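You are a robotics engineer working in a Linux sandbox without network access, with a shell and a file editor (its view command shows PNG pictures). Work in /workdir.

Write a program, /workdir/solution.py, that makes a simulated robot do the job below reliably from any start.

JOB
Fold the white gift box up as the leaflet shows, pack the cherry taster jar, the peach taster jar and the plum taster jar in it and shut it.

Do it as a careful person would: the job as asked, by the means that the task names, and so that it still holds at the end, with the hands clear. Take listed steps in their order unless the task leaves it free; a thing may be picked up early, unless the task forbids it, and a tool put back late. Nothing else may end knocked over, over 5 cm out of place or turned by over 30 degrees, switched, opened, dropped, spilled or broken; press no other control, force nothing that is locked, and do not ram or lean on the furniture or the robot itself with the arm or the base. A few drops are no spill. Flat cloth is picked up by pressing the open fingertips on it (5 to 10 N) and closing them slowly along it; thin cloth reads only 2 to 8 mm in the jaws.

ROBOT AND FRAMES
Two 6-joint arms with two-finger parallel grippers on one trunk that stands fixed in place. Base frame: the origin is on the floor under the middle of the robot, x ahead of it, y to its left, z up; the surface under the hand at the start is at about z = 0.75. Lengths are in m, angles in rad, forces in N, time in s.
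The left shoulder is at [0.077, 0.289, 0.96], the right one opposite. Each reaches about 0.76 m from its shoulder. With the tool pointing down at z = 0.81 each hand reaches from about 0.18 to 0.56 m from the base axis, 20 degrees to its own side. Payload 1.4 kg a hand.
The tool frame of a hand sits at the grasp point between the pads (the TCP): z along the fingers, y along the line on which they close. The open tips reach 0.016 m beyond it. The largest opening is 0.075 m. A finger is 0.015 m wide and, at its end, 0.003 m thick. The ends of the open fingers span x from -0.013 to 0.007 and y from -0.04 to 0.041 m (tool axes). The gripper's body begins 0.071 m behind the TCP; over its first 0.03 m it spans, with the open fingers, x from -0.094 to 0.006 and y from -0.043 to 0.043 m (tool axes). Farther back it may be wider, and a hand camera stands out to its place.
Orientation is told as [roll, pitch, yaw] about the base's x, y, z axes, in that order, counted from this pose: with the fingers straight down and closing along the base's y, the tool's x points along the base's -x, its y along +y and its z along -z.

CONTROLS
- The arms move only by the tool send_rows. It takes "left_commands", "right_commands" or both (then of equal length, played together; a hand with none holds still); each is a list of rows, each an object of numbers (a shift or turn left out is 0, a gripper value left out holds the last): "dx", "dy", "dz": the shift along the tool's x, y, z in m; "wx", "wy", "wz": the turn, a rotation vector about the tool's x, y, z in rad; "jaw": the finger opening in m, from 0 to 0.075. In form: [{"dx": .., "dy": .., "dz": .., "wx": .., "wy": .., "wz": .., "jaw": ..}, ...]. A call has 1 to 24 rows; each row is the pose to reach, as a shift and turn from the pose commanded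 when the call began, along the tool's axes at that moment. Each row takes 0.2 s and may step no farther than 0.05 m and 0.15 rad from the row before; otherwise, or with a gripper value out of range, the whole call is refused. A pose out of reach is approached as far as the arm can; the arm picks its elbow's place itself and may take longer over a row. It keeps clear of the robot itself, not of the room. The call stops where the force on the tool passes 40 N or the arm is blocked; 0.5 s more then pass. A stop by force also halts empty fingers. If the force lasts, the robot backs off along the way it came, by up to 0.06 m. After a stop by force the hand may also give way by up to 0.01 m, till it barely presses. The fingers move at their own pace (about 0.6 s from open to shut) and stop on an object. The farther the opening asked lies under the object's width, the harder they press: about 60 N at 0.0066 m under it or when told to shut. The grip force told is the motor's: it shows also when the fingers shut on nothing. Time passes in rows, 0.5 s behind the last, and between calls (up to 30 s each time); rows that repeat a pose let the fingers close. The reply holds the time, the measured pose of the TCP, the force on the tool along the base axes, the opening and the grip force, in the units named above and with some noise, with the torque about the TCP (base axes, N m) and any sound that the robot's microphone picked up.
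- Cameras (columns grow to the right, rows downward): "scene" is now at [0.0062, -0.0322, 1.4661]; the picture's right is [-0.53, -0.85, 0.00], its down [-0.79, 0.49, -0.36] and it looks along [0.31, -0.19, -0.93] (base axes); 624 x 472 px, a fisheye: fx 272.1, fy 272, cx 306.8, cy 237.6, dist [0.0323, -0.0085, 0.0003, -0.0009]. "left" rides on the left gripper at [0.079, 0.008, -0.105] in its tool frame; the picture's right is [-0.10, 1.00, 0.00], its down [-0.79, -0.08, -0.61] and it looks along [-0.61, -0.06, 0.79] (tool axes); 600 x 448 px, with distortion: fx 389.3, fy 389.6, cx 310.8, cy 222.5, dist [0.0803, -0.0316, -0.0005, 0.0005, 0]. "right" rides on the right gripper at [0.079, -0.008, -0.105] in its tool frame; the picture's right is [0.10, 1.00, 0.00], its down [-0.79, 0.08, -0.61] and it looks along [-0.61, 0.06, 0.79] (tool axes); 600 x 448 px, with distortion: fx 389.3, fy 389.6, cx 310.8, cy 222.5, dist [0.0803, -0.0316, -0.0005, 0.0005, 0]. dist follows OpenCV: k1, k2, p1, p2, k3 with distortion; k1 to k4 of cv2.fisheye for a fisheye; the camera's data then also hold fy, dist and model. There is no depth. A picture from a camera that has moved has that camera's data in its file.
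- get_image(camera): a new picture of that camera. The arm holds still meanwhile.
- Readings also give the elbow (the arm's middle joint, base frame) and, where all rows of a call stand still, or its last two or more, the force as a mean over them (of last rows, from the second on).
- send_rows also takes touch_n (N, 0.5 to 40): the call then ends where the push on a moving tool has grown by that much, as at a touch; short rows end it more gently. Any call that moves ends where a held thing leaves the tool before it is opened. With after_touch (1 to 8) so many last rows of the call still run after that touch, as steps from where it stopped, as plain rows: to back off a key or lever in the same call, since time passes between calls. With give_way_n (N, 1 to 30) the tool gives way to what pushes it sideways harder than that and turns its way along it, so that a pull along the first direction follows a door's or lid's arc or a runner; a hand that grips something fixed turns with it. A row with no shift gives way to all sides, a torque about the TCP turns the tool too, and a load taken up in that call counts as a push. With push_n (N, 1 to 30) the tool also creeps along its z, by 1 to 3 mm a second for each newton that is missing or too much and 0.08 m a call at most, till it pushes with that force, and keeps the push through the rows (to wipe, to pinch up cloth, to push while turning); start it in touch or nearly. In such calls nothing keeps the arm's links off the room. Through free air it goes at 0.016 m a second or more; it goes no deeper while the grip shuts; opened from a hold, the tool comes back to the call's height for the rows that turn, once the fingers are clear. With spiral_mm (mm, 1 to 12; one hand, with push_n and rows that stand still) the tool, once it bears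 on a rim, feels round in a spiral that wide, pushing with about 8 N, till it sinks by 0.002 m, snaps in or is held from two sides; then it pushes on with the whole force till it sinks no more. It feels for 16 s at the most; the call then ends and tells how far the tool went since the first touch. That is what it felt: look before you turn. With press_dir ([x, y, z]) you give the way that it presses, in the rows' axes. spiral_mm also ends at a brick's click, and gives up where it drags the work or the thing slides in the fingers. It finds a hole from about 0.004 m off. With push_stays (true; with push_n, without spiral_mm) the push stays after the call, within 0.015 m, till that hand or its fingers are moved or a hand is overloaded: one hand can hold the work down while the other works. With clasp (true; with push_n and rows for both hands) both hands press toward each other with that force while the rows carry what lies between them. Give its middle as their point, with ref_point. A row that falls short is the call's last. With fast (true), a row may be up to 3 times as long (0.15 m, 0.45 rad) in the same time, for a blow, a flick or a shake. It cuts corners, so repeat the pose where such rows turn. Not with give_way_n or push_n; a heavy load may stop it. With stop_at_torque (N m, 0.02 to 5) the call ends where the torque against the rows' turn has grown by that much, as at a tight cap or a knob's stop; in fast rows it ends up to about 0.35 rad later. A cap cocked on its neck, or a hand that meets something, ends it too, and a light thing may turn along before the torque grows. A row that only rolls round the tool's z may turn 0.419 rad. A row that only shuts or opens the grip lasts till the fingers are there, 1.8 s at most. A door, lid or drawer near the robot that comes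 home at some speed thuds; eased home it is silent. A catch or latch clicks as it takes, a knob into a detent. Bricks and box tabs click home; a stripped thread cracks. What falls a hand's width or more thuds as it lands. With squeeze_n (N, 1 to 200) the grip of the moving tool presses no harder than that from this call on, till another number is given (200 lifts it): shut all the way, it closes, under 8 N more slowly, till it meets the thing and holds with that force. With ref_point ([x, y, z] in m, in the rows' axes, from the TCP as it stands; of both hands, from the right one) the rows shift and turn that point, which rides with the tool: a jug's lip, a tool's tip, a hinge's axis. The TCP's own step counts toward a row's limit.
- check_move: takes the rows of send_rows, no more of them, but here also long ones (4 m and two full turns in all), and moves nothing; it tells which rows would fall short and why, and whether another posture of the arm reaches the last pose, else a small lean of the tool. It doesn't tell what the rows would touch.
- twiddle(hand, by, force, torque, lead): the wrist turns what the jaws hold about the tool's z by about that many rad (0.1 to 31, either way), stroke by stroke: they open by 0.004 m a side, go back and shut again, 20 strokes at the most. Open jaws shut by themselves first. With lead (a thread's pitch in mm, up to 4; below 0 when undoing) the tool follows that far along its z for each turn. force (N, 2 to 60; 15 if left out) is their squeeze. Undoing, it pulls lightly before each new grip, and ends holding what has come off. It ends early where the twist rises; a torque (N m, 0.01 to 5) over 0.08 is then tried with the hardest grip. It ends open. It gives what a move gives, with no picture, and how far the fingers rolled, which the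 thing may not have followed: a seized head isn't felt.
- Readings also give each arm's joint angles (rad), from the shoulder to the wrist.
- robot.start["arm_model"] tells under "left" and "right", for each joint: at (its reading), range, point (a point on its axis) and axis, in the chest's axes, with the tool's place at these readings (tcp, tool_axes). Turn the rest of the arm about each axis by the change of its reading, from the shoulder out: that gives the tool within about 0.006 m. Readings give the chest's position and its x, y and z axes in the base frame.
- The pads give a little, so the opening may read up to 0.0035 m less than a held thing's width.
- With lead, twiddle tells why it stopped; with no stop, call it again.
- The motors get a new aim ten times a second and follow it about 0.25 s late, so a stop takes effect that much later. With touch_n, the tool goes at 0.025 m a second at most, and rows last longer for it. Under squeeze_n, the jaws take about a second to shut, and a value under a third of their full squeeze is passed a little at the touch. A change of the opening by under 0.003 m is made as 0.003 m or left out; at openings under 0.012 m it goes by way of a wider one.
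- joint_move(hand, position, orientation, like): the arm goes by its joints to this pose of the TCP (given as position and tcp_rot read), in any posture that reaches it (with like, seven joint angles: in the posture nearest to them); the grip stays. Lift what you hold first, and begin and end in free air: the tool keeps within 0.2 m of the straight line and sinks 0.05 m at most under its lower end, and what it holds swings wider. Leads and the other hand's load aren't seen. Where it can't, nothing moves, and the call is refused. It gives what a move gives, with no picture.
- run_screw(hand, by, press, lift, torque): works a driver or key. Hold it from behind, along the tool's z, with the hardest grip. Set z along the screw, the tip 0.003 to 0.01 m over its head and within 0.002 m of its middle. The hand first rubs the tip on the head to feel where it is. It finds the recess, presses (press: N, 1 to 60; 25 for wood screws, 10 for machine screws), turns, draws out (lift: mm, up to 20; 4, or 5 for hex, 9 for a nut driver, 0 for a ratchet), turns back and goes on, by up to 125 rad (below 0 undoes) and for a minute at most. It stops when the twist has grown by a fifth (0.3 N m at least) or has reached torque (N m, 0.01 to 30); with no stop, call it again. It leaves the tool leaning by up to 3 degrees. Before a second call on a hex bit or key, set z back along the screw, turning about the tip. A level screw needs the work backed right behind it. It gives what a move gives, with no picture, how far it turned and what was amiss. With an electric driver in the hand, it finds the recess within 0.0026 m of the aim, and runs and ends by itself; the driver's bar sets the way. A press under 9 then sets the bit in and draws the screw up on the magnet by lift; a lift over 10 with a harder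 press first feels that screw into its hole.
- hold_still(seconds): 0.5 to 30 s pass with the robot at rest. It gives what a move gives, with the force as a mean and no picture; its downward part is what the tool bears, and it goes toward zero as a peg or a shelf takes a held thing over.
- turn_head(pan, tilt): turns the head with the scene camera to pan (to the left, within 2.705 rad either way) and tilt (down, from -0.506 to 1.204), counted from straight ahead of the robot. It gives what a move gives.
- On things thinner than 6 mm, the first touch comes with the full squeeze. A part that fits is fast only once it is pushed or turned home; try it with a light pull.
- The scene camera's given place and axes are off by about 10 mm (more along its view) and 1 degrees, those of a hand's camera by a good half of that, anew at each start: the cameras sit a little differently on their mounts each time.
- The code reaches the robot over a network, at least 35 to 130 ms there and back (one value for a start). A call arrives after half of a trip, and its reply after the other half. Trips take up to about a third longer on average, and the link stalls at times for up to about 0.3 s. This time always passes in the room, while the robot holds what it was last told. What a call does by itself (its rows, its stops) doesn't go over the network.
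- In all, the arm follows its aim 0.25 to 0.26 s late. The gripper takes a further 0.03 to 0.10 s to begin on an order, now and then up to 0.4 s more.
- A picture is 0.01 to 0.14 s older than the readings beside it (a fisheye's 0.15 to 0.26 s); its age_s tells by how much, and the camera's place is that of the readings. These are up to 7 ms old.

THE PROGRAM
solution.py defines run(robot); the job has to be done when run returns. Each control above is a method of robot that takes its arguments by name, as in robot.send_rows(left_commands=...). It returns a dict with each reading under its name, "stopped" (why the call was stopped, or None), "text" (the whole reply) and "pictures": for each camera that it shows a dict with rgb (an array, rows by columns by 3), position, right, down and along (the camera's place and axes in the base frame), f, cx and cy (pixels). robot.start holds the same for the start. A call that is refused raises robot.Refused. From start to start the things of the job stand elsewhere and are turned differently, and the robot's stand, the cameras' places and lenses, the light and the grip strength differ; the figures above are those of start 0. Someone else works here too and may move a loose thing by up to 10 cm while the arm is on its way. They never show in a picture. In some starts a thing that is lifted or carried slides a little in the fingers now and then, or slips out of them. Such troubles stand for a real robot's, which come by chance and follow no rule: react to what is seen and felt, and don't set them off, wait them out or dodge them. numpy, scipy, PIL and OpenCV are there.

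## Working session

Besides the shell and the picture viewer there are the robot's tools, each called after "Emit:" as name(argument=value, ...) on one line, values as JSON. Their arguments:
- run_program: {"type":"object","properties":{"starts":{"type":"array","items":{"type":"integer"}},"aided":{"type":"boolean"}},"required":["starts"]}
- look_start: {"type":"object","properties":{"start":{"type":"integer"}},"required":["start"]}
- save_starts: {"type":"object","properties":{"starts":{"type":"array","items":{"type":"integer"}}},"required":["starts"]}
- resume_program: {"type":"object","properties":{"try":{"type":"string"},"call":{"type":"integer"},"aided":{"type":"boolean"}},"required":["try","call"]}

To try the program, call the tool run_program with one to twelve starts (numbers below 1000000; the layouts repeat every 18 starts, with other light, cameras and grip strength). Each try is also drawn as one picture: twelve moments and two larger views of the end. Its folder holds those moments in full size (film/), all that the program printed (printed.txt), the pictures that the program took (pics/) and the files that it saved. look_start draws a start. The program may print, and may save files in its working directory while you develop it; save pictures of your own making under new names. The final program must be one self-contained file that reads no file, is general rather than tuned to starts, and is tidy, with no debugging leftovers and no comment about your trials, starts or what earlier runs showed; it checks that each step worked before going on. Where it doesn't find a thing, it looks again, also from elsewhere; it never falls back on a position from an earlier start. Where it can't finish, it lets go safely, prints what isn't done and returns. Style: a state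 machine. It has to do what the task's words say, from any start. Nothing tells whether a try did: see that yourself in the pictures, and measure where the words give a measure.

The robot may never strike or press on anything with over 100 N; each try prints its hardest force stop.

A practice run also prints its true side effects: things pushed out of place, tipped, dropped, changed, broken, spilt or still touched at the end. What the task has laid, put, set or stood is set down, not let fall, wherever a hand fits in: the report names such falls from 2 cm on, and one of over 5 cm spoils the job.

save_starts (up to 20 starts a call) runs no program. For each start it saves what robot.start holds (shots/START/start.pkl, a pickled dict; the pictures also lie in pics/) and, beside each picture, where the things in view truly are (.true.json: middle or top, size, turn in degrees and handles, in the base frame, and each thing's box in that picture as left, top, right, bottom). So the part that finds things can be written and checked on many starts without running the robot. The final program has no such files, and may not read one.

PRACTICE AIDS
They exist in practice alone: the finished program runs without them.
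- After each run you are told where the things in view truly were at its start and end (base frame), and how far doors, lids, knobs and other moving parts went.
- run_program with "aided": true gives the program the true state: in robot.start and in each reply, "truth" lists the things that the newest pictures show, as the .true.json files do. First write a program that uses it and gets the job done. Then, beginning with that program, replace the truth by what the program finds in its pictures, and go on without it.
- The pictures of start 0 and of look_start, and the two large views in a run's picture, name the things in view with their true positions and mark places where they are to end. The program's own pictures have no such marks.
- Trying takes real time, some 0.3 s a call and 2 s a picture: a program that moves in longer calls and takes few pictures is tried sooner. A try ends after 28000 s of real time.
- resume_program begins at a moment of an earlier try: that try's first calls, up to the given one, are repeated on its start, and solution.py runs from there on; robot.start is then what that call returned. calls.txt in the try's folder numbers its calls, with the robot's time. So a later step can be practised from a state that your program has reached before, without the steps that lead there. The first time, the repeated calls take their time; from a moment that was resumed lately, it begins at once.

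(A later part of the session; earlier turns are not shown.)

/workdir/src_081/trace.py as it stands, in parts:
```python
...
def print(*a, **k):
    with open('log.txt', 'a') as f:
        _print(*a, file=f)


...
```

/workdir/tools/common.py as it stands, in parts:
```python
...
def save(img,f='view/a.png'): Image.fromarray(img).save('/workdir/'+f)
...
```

Emit:
run_program(starts=[109,110,116,120])

```text
start 109: the program ran to its end; ended at 1728 s after 800 calls; force stops 0; side effects: none; picture: runs/081_start109/film.png
truly, at the start (base frame, m): white gift box middle [0.388, 0.21, 0.751], turned -102.0 degrees; cherry taster jar middle [0.422, -0.252, 0.773], turned 51.0 degrees; white gift box inside top [0.392, 0.209, 0.753], turned -102.0 degrees; peach taster jar middle [0.359, -0.202, 0.773], turned 51.0 degrees; plum taster jar middle [0.297, -0.152, 0.773], turned 51.0 degrees; taster jar tray middle [0.359, -0.202, 0.755], turned 51.0 degrees; white gift box right front ear middle [0.286, 0.116, 0.751], turned to -0.0 degrees (shut 90.0, open 0.0); white gift box right inner wall middle [0.349, 0.023, 0.751], turned to -0.0 degrees (shut 90.0, open 0.0); white gift box right wall top middle [0.356, 0.055, 0.751], turned to -0.0 degrees (shut 90.0, open 0.0); white gift box right outer wall middle [0.363, 0.088, 0.751], turned to -0.0 degrees (shut 90.0, open 0.0); white gift box front wall middle [0.308, 0.226, 0.751], turned to 0.0 degrees (shut 90.0, open 0.0); white gift box right back ear middle [0.444, 0.083, 0.751], turned to 0.0 degrees (shut 90.0, open 0.0); white gift box back wall middle [0.468, 0.193, 0.751], turned to -0.0 degrees (shut 90.0, open 0.0); white gift box right lid wing middle [0.526, 0.075, 0.751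], turned to 0.0 degrees (shut 90.0, open 0.0); white gift box left front ear middle [0.332, 0.336, 0.751], turned to -0.0 degrees (shut 90.0, open 0.0); white gift box left outer wall middle [0.413, 0.331, 0.751], turned to -0.0 degrees (shut 90.0, open 0.0)
truly, at the end (base frame, m): white gift box middle [0.414, 0.021, 0.751], turned -83.0 degrees; taster jar tray middle [0.359, -0.202, 0.755], turned 51.0 degrees; white gift box left wall top middle [0.403, 0.11, 0.813], turned to 89.1 degrees (shut 90.0, open 0.0); white gift box left outer wall middle [0.403, 0.114, 0.782], turned to 89.5 degrees (shut 90.0, open 0.0); white gift box left lid wing middle [0.406, 0.102, 0.788], turned to 90.7 degrees (shut 90.0, open 0.0); white gift box right wall top middle [0.424, -0.069, 0.813], turned to 82.8 degrees (shut 90.0, open 0.0); white gift box right outer wall middle [0.425, -0.072, 0.782], turned to 89.6 degrees (shut 90.0, open 0.0); white gift box right inner wall middle [0.424, -0.065, 0.784], turned to 96.5 degrees (shut 90.0, open 0.0)
truly, parts that move: white gift box right front ear turns from 90 (shut) to 0 (open) degrees: -0 at the start, -73.9 to 169.5 on the way, 89.4 at the end; white gift box right inner wall turns from 90 (shut) to 0 (open) degrees: -0 at the start, -0 to 110.6 on the way, 96.5 at the end; white gift box right wall top turns from 90 (shut) to 0 (open) degrees: -0 at the start, -0.1 to 98.9 on the way, 82.8 at the end; white gift box right outer wall turns from 90 (shut) to 0 (open) degrees: -0 at the start, -0 to 90.3 on the way, 89.6 at the end; white gift box front wall turns from 90 (shut) to 0 (open) degrees: 0 at the start, -0.1 to 159.7 on the way, 89.3 at the end; white gift box right back ear turns from 90 (shut) to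 0 (open) degrees: 0 at the start, -8.8 to 157.7 on the way, 89.5 at the end; white gift box back wall turns from 90 (shut) to 0 (open) degrees: -0 at the start, -0 to 145.8 on the way, 91.2 at the end; white gift box right lid wing turns from 90 (shut) to 0 (open) degrees: 0 at the start, -0.7 to 153.5 on the way, 91.3 at the end
The box is folded, packed and shut.

start 110: the program ran to its end; ended at 1679 s after 755 calls; force stops 0; side effects: none; picture: runs/081_start110/film.png
truly, at the start (base frame, m): white gift box middle [0.389, 0.171, 0.751], turned -64.0 degrees; cherry taster jar middle [0.385, -0.25, 0.773], turned -68.0 degrees; white gift box inside top [0.393, 0.173, 0.753], turned -64.0 degrees; peach taster jar middle [0.459, -0.22, 0.773], turned -68.0 degrees; plum taster jar middle [0.533, -0.189, 0.773], turned -68.0 degrees; white gift box front wall middle [0.315, 0.136, 0.751], turned to 0.0 degrees (shut 90.0, open 0.0); white gift box right front ear middle [0.365, 0.035, 0.751], turned to -0.0 degrees (shut 90.0, open 0.0); white gift box right outer wall middle [0.443, 0.06, 0.751], turned to -0.0 degrees (shut 90.0, open 0.0); white gift box left front ear middle [0.267, 0.238, 0.751], turned to -0.0 degrees (shut 90.0, open 0.0); taster jar tray middle [0.459, -0.22, 0.755], turned -68.0 degrees; white gift box right wall top middle [0.458, 0.029, 0.751], turned to -0.0 degrees (shut 90.0, open 0.0); white gift box back wall middle [0.463, 0.207, 0.751], turned to -0.0 degrees (shut 90.0, open 0.0); white gift box left outer wall middle [0.335, 0.283, 0.751], turned to -0.0 degrees (shut 90.0, open 0.0); white gift box right inner wall middle [0.472, 0.0, 0.751], turned to -0.0 degrees (shut 90.0, open 0.0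); white gift box right back ear middle [0.51, 0.105, 0.751], turned to 0.0 degrees (shut 90.0, open 0.0); white gift box left wall top middle [0.32, 0.313, 0.751], turned to -0.0 degrees (shut 90.0, open 0.0)
truly, at the end (base frame, m): taster jar tray middle [0.459, -0.22, 0.755], turned -68.0 degrees; white gift box right wall top middle [0.425, -0.085, 0.813], turned to 84.3 degrees (shut 90.0, open 0.0); white gift box left wall top middle [0.419, 0.095, 0.812], turned to 94.8 degrees (shut 90.0, open 0.0); white gift box right front ear middle [0.396, -0.086, 0.781], turned to 89.4 degrees (shut 90.0, open 0.0); white gift box left front ear middle [0.39, 0.094, 0.781], turned to 89.4 degrees (shut 90.0, open 0.0); white gift box right outer wall middle [0.425, -0.088, 0.782], turned to 89.6 degrees (shut 90.0, open 0.0); white gift box left outer wall middle [0.419, 0.099, 0.782], turned to 89.6 degrees (shut 90.0, open 0.0); white gift box right inner wall middle [0.425, -0.081, 0.784], turned to 95.0 degrees (shut 90.0, open 0.0); white gift box left inner wall middle [0.419, 0.092, 0.782], turned to 84.6 degrees (shut 90.0, open 0.0); white gift box left lid wing middle [0.421, 0.087, 0.788], turned to 89.9 degrees (shut 90.0, open 0.0)
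truly, parts that move: white gift box front wall turns from 90 (shut) to 0 (open) degrees: 0 at the start, 0 to 158.8 on the way, 89.2 at the end; white gift box right front ear turns from 90 (shut) to 0 (open) degrees: -0 at the start, -71.1 to 169.2 on the way, 89.4 at the end; white gift box right outer wall turns from 90 (shut) to 0 (open) degrees: -0 at the start, -0 to 90.4 on the way, 89.6 at the end; white gift box left front ear turns from 90 (shut) to 0 (open) degrees: -0 at the start, -71.1 to 172 on the way, 89.4 at the end; white gift box right wall top turns from 90 (shut) to 0 (open) degrees: -0 at the start, -0.1 to 98.9 on the way, 84.3 at the end; white gift box back wall turns from 90 (shut) to 0 (open) degrees: -0 at the start, -0 to 144.8 on the way, 91.2 at the end; white gift box left outer wall turns from 90 (shut) to 0 (open) degrees: -0 at the start, -0 to 90.4 on the way, 89.6 at the end; white gift box right inner wall turns from 90 (shut) to 0 (open) degrees: -0 at the start, -0 to 110.2 on the way, 95 at the end
The box is folded, packed and shut.

start 116: the program ran to its end; ended at 1541 s after 701 calls; force stops 0; side effects: none; picture: runs/081_start116/film.png
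truly, at the start (base frame, m): white gift box middle [0.363, 0.217, 0.751], turned -66.0 degrees; cherry taster jar middle [0.473, -0.068, 0.773], turned -140.0 degrees; white gift box inside top [0.367, 0.218, 0.753], turned -66.0 degrees; peach taster jar middle [0.524, -0.129, 0.773], turned -140.0 degrees; plum taster jar middle [0.575, -0.191, 0.773], turned -140.0 degrees; white gift box front wall middle [0.288, 0.184, 0.751], turned to 0.0 degrees (shut 90.0, open 0.0); white gift box right front ear middle [0.335, 0.081, 0.751], turned to -0.0 degrees (shut 90.0, open 0.0); white gift box right outer wall middle [0.413, 0.103, 0.751], turned to -0.0 degrees (shut 90.0, open 0.0); white gift box right wall top middle [0.427, 0.072, 0.751], turned to -0.0 degrees (shut 90.0, open 0.0); white gift box right inner wall middle [0.44, 0.042, 0.751], turned to -0.0 degrees (shut 90.0, open 0.0); white gift box left front ear middle [0.244, 0.287, 0.751], turned to -0.0 degrees (shut 90.0, open 0.0); white gift box right back ear middle [0.482, 0.146, 0.751], turned to 0.0 degrees (shut 90.0, open 0.0); white gift box back wall middle [0.438, 0.25, 0.751], turned to -0.0 degrees (shut 90.0, open 0.0); white gift box left outer wall middle [0.313, 0.33, 0.751], turned to -0.0 degrees (shut 90.0, open 0.0); white gift box left wall top middle [0.299, 0.361, 0.751], turned to -0.0 degrees (shut 90.0, open 0.0); white gift box left back ear middle [0.391, 0.352, 0.751], turned to 0.0 degrees (shut 90.0, open 0.0)
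truly, at the end (base frame, m): white gift box middle [0.382, 0.088, 0.751], turned -67.0 degrees; white gift box left wall top middle [0.346, 0.171, 0.812], turned to 93.1 degrees (shut 90.0, open 0.0); white gift box left outer wall middle [0.345, 0.174, 0.782], turned to 89.6 degrees (shut 90.0, open 0.0); white gift box left inner wall middle [0.348, 0.168, 0.782], turned to 86.3 degrees (shut 90.0, open 0.0); white gift box left front ear middle [0.319, 0.16, 0.781], turned to 89.4 degrees (shut 90.0, open 0.0); white gift box left lid wing middle [0.351, 0.163, 0.788], turned to 92.2 degrees (shut 90.0, open 0.0); gift box leaflet middle [0.565, 0.524, 0.883], turned -36.0 degrees; white gift box lid middle [0.382, 0.088, 0.81], turned to 91.4 degrees (shut 90.0, open 0.0); white gift box back wall middle [0.429, 0.108, 0.782], turned to 91.2 degrees (shut 90.0, open 0.0); white gift box tuck flap middle [0.337, 0.069, 0.781], turned to 88.1 degrees (shut 90.0, open 0.0); white gift box front wall middle [0.334, 0.068, 0.782], turned to 89.2 degrees (shut 90.0, open 0.0)
truly, parts that move: white gift box front wall turns from 90 (shut) to 0 (open) degrees: 0 at the start, 0 to 160 on the way, 89.2 at the end; white gift box right front ear turns from 90 (shut) to 0 (open) degrees: -0 at the start, -75 to 165.8 on the way, 89.4 at the end; white gift box right outer wall turns from 90 (shut) to 0 (open) degrees: -0 at the start, -0 to 90.4 on the way, 89.6 at the end; white gift box right wall top turns from 90 (shut) to 0 (open) degrees: -0 at the start, -0 to 99 on the way, 86.5 at the end; white gift box right inner wall turns from 90 (shut) to 0 (open) degrees: -0 at the start, -0 to 110.5 on the way, 92.8 at the end; white gift box left front ear turns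 from 90 (shut) to 0 (open) degrees: -0 at the start, -72.7 to 171 on the way, 89.4 at the end; white gift box right back ear turns from 90 (shut) to 0 (open) degrees: 0 at the start, -8.1 to 156.3 on the way, 89.5 at the end; white gift box back wall turns from 90 (shut) to 0 (open) degrees: -0 at the start, -0 to 145.4 on the way, 91.2 at the end
The box is folded, packed and shut.

start 120: the program ran to its end; ended at 1849 s after 824 calls; force stops 0; side effects: none; picture: runs/081_start120/film.png
truly, at the start (base frame, m): white gift box middle [0.473, 0.141, 0.751], turned -50.0 degrees; cherry taster jar middle [0.306, -0.165, 0.773], turned -83.0 degrees; white gift box inside top [0.476, 0.144, 0.753], turned -50.0 degrees; peach taster jar middle [0.385, -0.156, 0.773], turned -83.0 degrees; plum taster jar middle [0.465, -0.146, 0.773], turned -83.0 degrees; taster jar tray middle [0.385, -0.156, 0.755], turned -83.0 degrees; white gift box left front ear middle [0.339, 0.175, 0.751], turned to -0.0 degrees (shut 90.0, open 0.0); white gift box front wall middle [0.411, 0.088, 0.751], turned to 0.0 degrees (shut 90.0, open 0.0); white gift box left outer wall middle [0.393, 0.236, 0.751], turned to -0.0 degrees (shut 90.0, open 0.0); white gift box left wall top middle [0.371, 0.262, 0.751], turned to -0.0 degrees (shut 90.0, open 0.0); white gift box left inner wall middle [0.349, 0.287, 0.751], turned to -0.0 degrees (shut 90.0, open 0.0); white gift box left back ear middle [0.462, 0.279, 0.751], turned to 0.0 degrees (shut 90.0, open 0.0); white gift box right front ear middle [0.485, 0.003, 0.751], turned to -0.0 degrees (shut 90.0, open 0.0); white gift box back wall middle [0.536, 0.195, 0.751], turned to -0.0 degrees (shut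 90.0, open 0.0); white gift box right outer wall middle [0.553, 0.047, 0.751], turned to -0.0 degrees (shut 90.0, open 0.0); white gift box left lid wing middle [0.529, 0.326, 0.751], turned to 0.0 degrees (shut 90.0, open 0.0)
truly, at the end (base frame, m): white gift box middle [0.409, 0.028, 0.751], turned -82.0 degrees; taster jar tray middle [0.385, -0.156, 0.755], turned -83.0 degrees; white gift box left wall top middle [0.396, 0.118, 0.812], turned to 94.7 degrees (shut 90.0, open 0.0); white gift box left front ear middle [0.367, 0.114, 0.781], turned to 89.4 degrees (shut 90.0, open 0.0); white gift box left outer wall middle [0.396, 0.121, 0.782], turned to 89.6 degrees (shut 90.0, open 0.0); white gift box left inner wall middle [0.397, 0.114, 0.782], turned to 84.6 degrees (shut 90.0, open 0.0); white gift box left lid wing middle [0.399, 0.109, 0.788], turned to 92.0 degrees (shut 90.0, open 0.0); white gift box right wall top middle [0.421, -0.061, 0.813], turned to 85.5 degrees (shut 90.0, open 0.0)
truly, parts that move: white gift box left front ear turns from 90 (shut) to 0 (open) degrees: -0 at the start, -76.3 to 172 on the way, 89.4 at the end; white gift box front wall turns from 90 (shut) to 0 (open) degrees: 0 at the start, 0 to 160.5 on the way, 89.3 at the end; white gift box left outer wall turns from 90 (shut) to 0 (open) degrees: -0 at the start, -0.3 to 90.2 on the way, 89.6 at the end; white gift box left wall top turns from 90 (shut) to 0 (open) degrees: -0 at the start, -0.2 to 98.8 on the way, 94.7 at the end; white gift box left inner wall turns from 90 (shut) to 0 (open) degrees: -0 at the start, -0 to 108.5 on the way, 84.6 at the end; white gift box left back ear turns from 90 (shut) to 0 (open) degrees: 0 at the start, -7.6 to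 159.7 on the way, 89.5 at the end; white gift box right front ear turns from 90 (shut) to 0 (open) degrees: -0 at the start, -76.3 to 170.1 on the way, 89.4 at the end; white gift box back wall turns from 90 (shut) to 0 (open) degrees: -0 at the start, -0 to 145.1 on the way, 91.2 at the end
The box is folded, packed and shut.
```

```bash
cd /workdir; ls runs/081_start109 runs/081_start109/film; python3 -c "
from PIL import Image
print(Image.open('runs/081_start109/film.png').size)"; for s in 109 110 116 120; do cat runs/081_start$s/printed.txt; grep -c "" runs/081_start$s/calls.txt; done; tail -5 runs/081_start109/calls.txt | cut -c1-200
```

```text
runs/081_start109:
calls.txt
film
film.png
pics
printed.txt
solution.py

runs/081_start109/film:
00_0s.png
01_492s.png
02_823s.png
03_1012s.png
04_1132s.png
05_1343s.png
06_1433s.png
07_1480s.png
08_1524s.png
09_1588s.png
10_1681s.png
11_1728s.png
(1280, 1000)
The box is folded, packed and shut.
799
The box is folded, packed and shut.
755
The box is folded, packed and shut.
701
The box is folded, packed and shut.
824
795 1720.7 s get_image
796 1720.9 s get_image
797 1721.0 s get_image
798 1724.9 s send_rows
799 1727.8 s send_rows
```

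View /workdir/runs/081_start109/film.png

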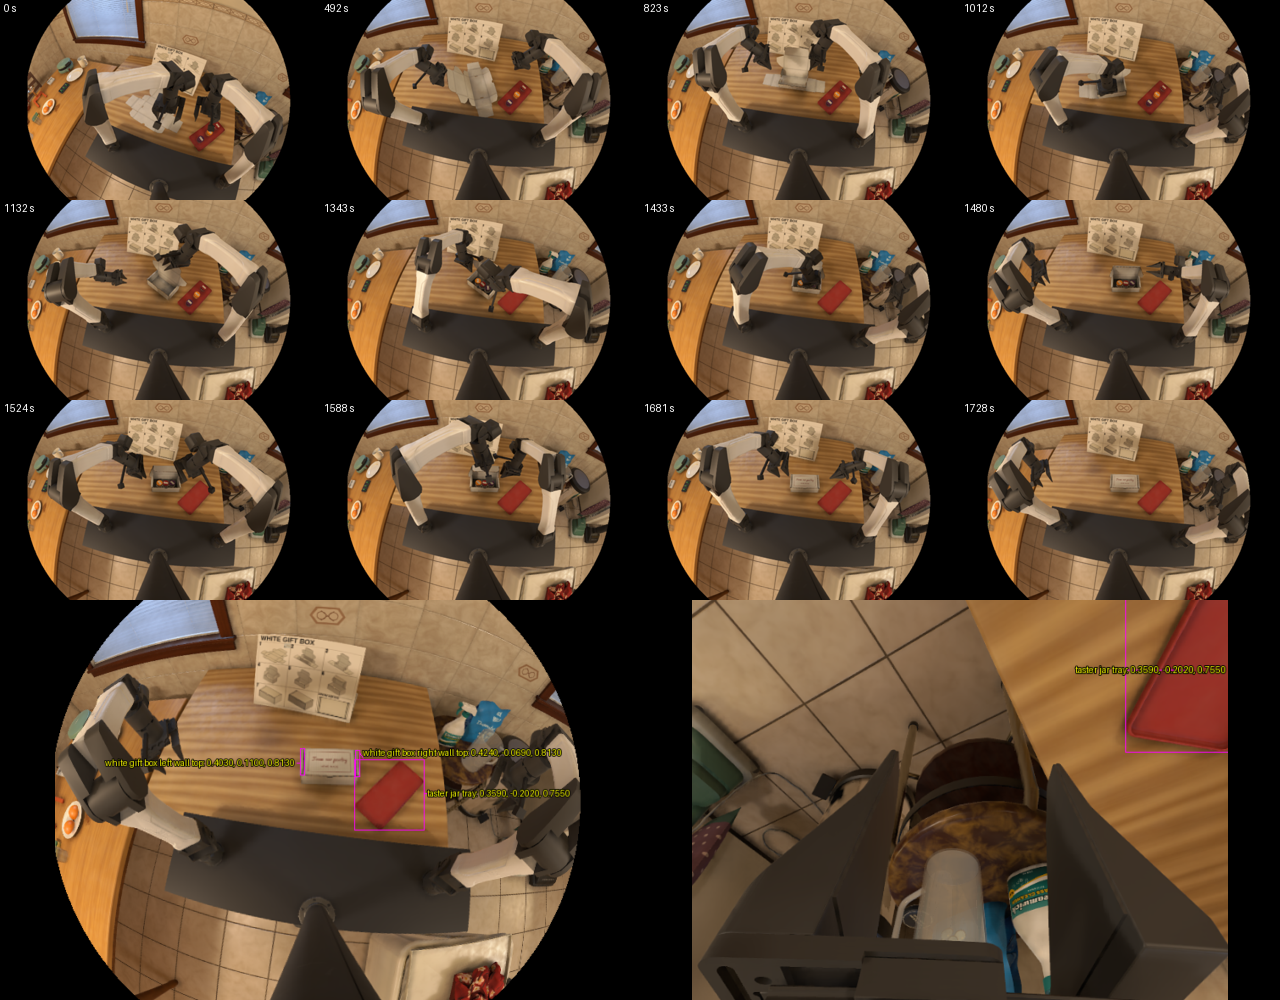

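```bash
cd /workdir; ls runs/081_start109/pics | tail -24 | tr '\n' ' '; cat > tools/ends.py <<'EOF'
# python3 tools/ends.py RUN START... : hand pictures before and after the shutting
import sys,glob,re,os,numpy as np,cv2
from PIL import Image
rows=[]
for s in sys.argv[2:]:
    fs=sorted(glob.glob(f'/workdir/runs/{sys.argv[1]}_start{s}/pics/*.png'),key=lambda g:int(re.findall(r'\d+',os.path.basename(g))[0]))
    hand=[f for f in fs if 'scene' not in f]
    back=int(os.environ.get('BACK',7))
    ims=[]
    for f in (hand[-back],hand[-2],hand[-1]):
        im=np.array(Image.open(f).convert('RGB'))[:380,50:550]
        im=cv2.resize(im,None,fx=0.8,fy=0.8,interpolation=cv2.INTER_AREA); cv2.putText(im,s+' '+os.path.basename(f),(3,14),0,0.5,(255,255,0),1); ims.append(im)
    rows.append(np.hstack(ims))
Image.fromarray(np.vstack(rows)).save('/workdir/view/a.png')
EOF
python3 tools/ends.py 081 109 110 116 120
```

```text
786_left.json 786_left.png 787_scene.json 787_scene.png 799_scene.json 799_scene.png 802_right.json 802_right.png 803_left.json 803_left.png 804_scene.json 804_scene.png 807_right.json 807_right.png 808_scene.json 808_scene.png 815_scene.json 815_scene.png 818_left.json 818_left.png 819_right.json 819_right.png 820_scene.json 820_scene.png 
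```

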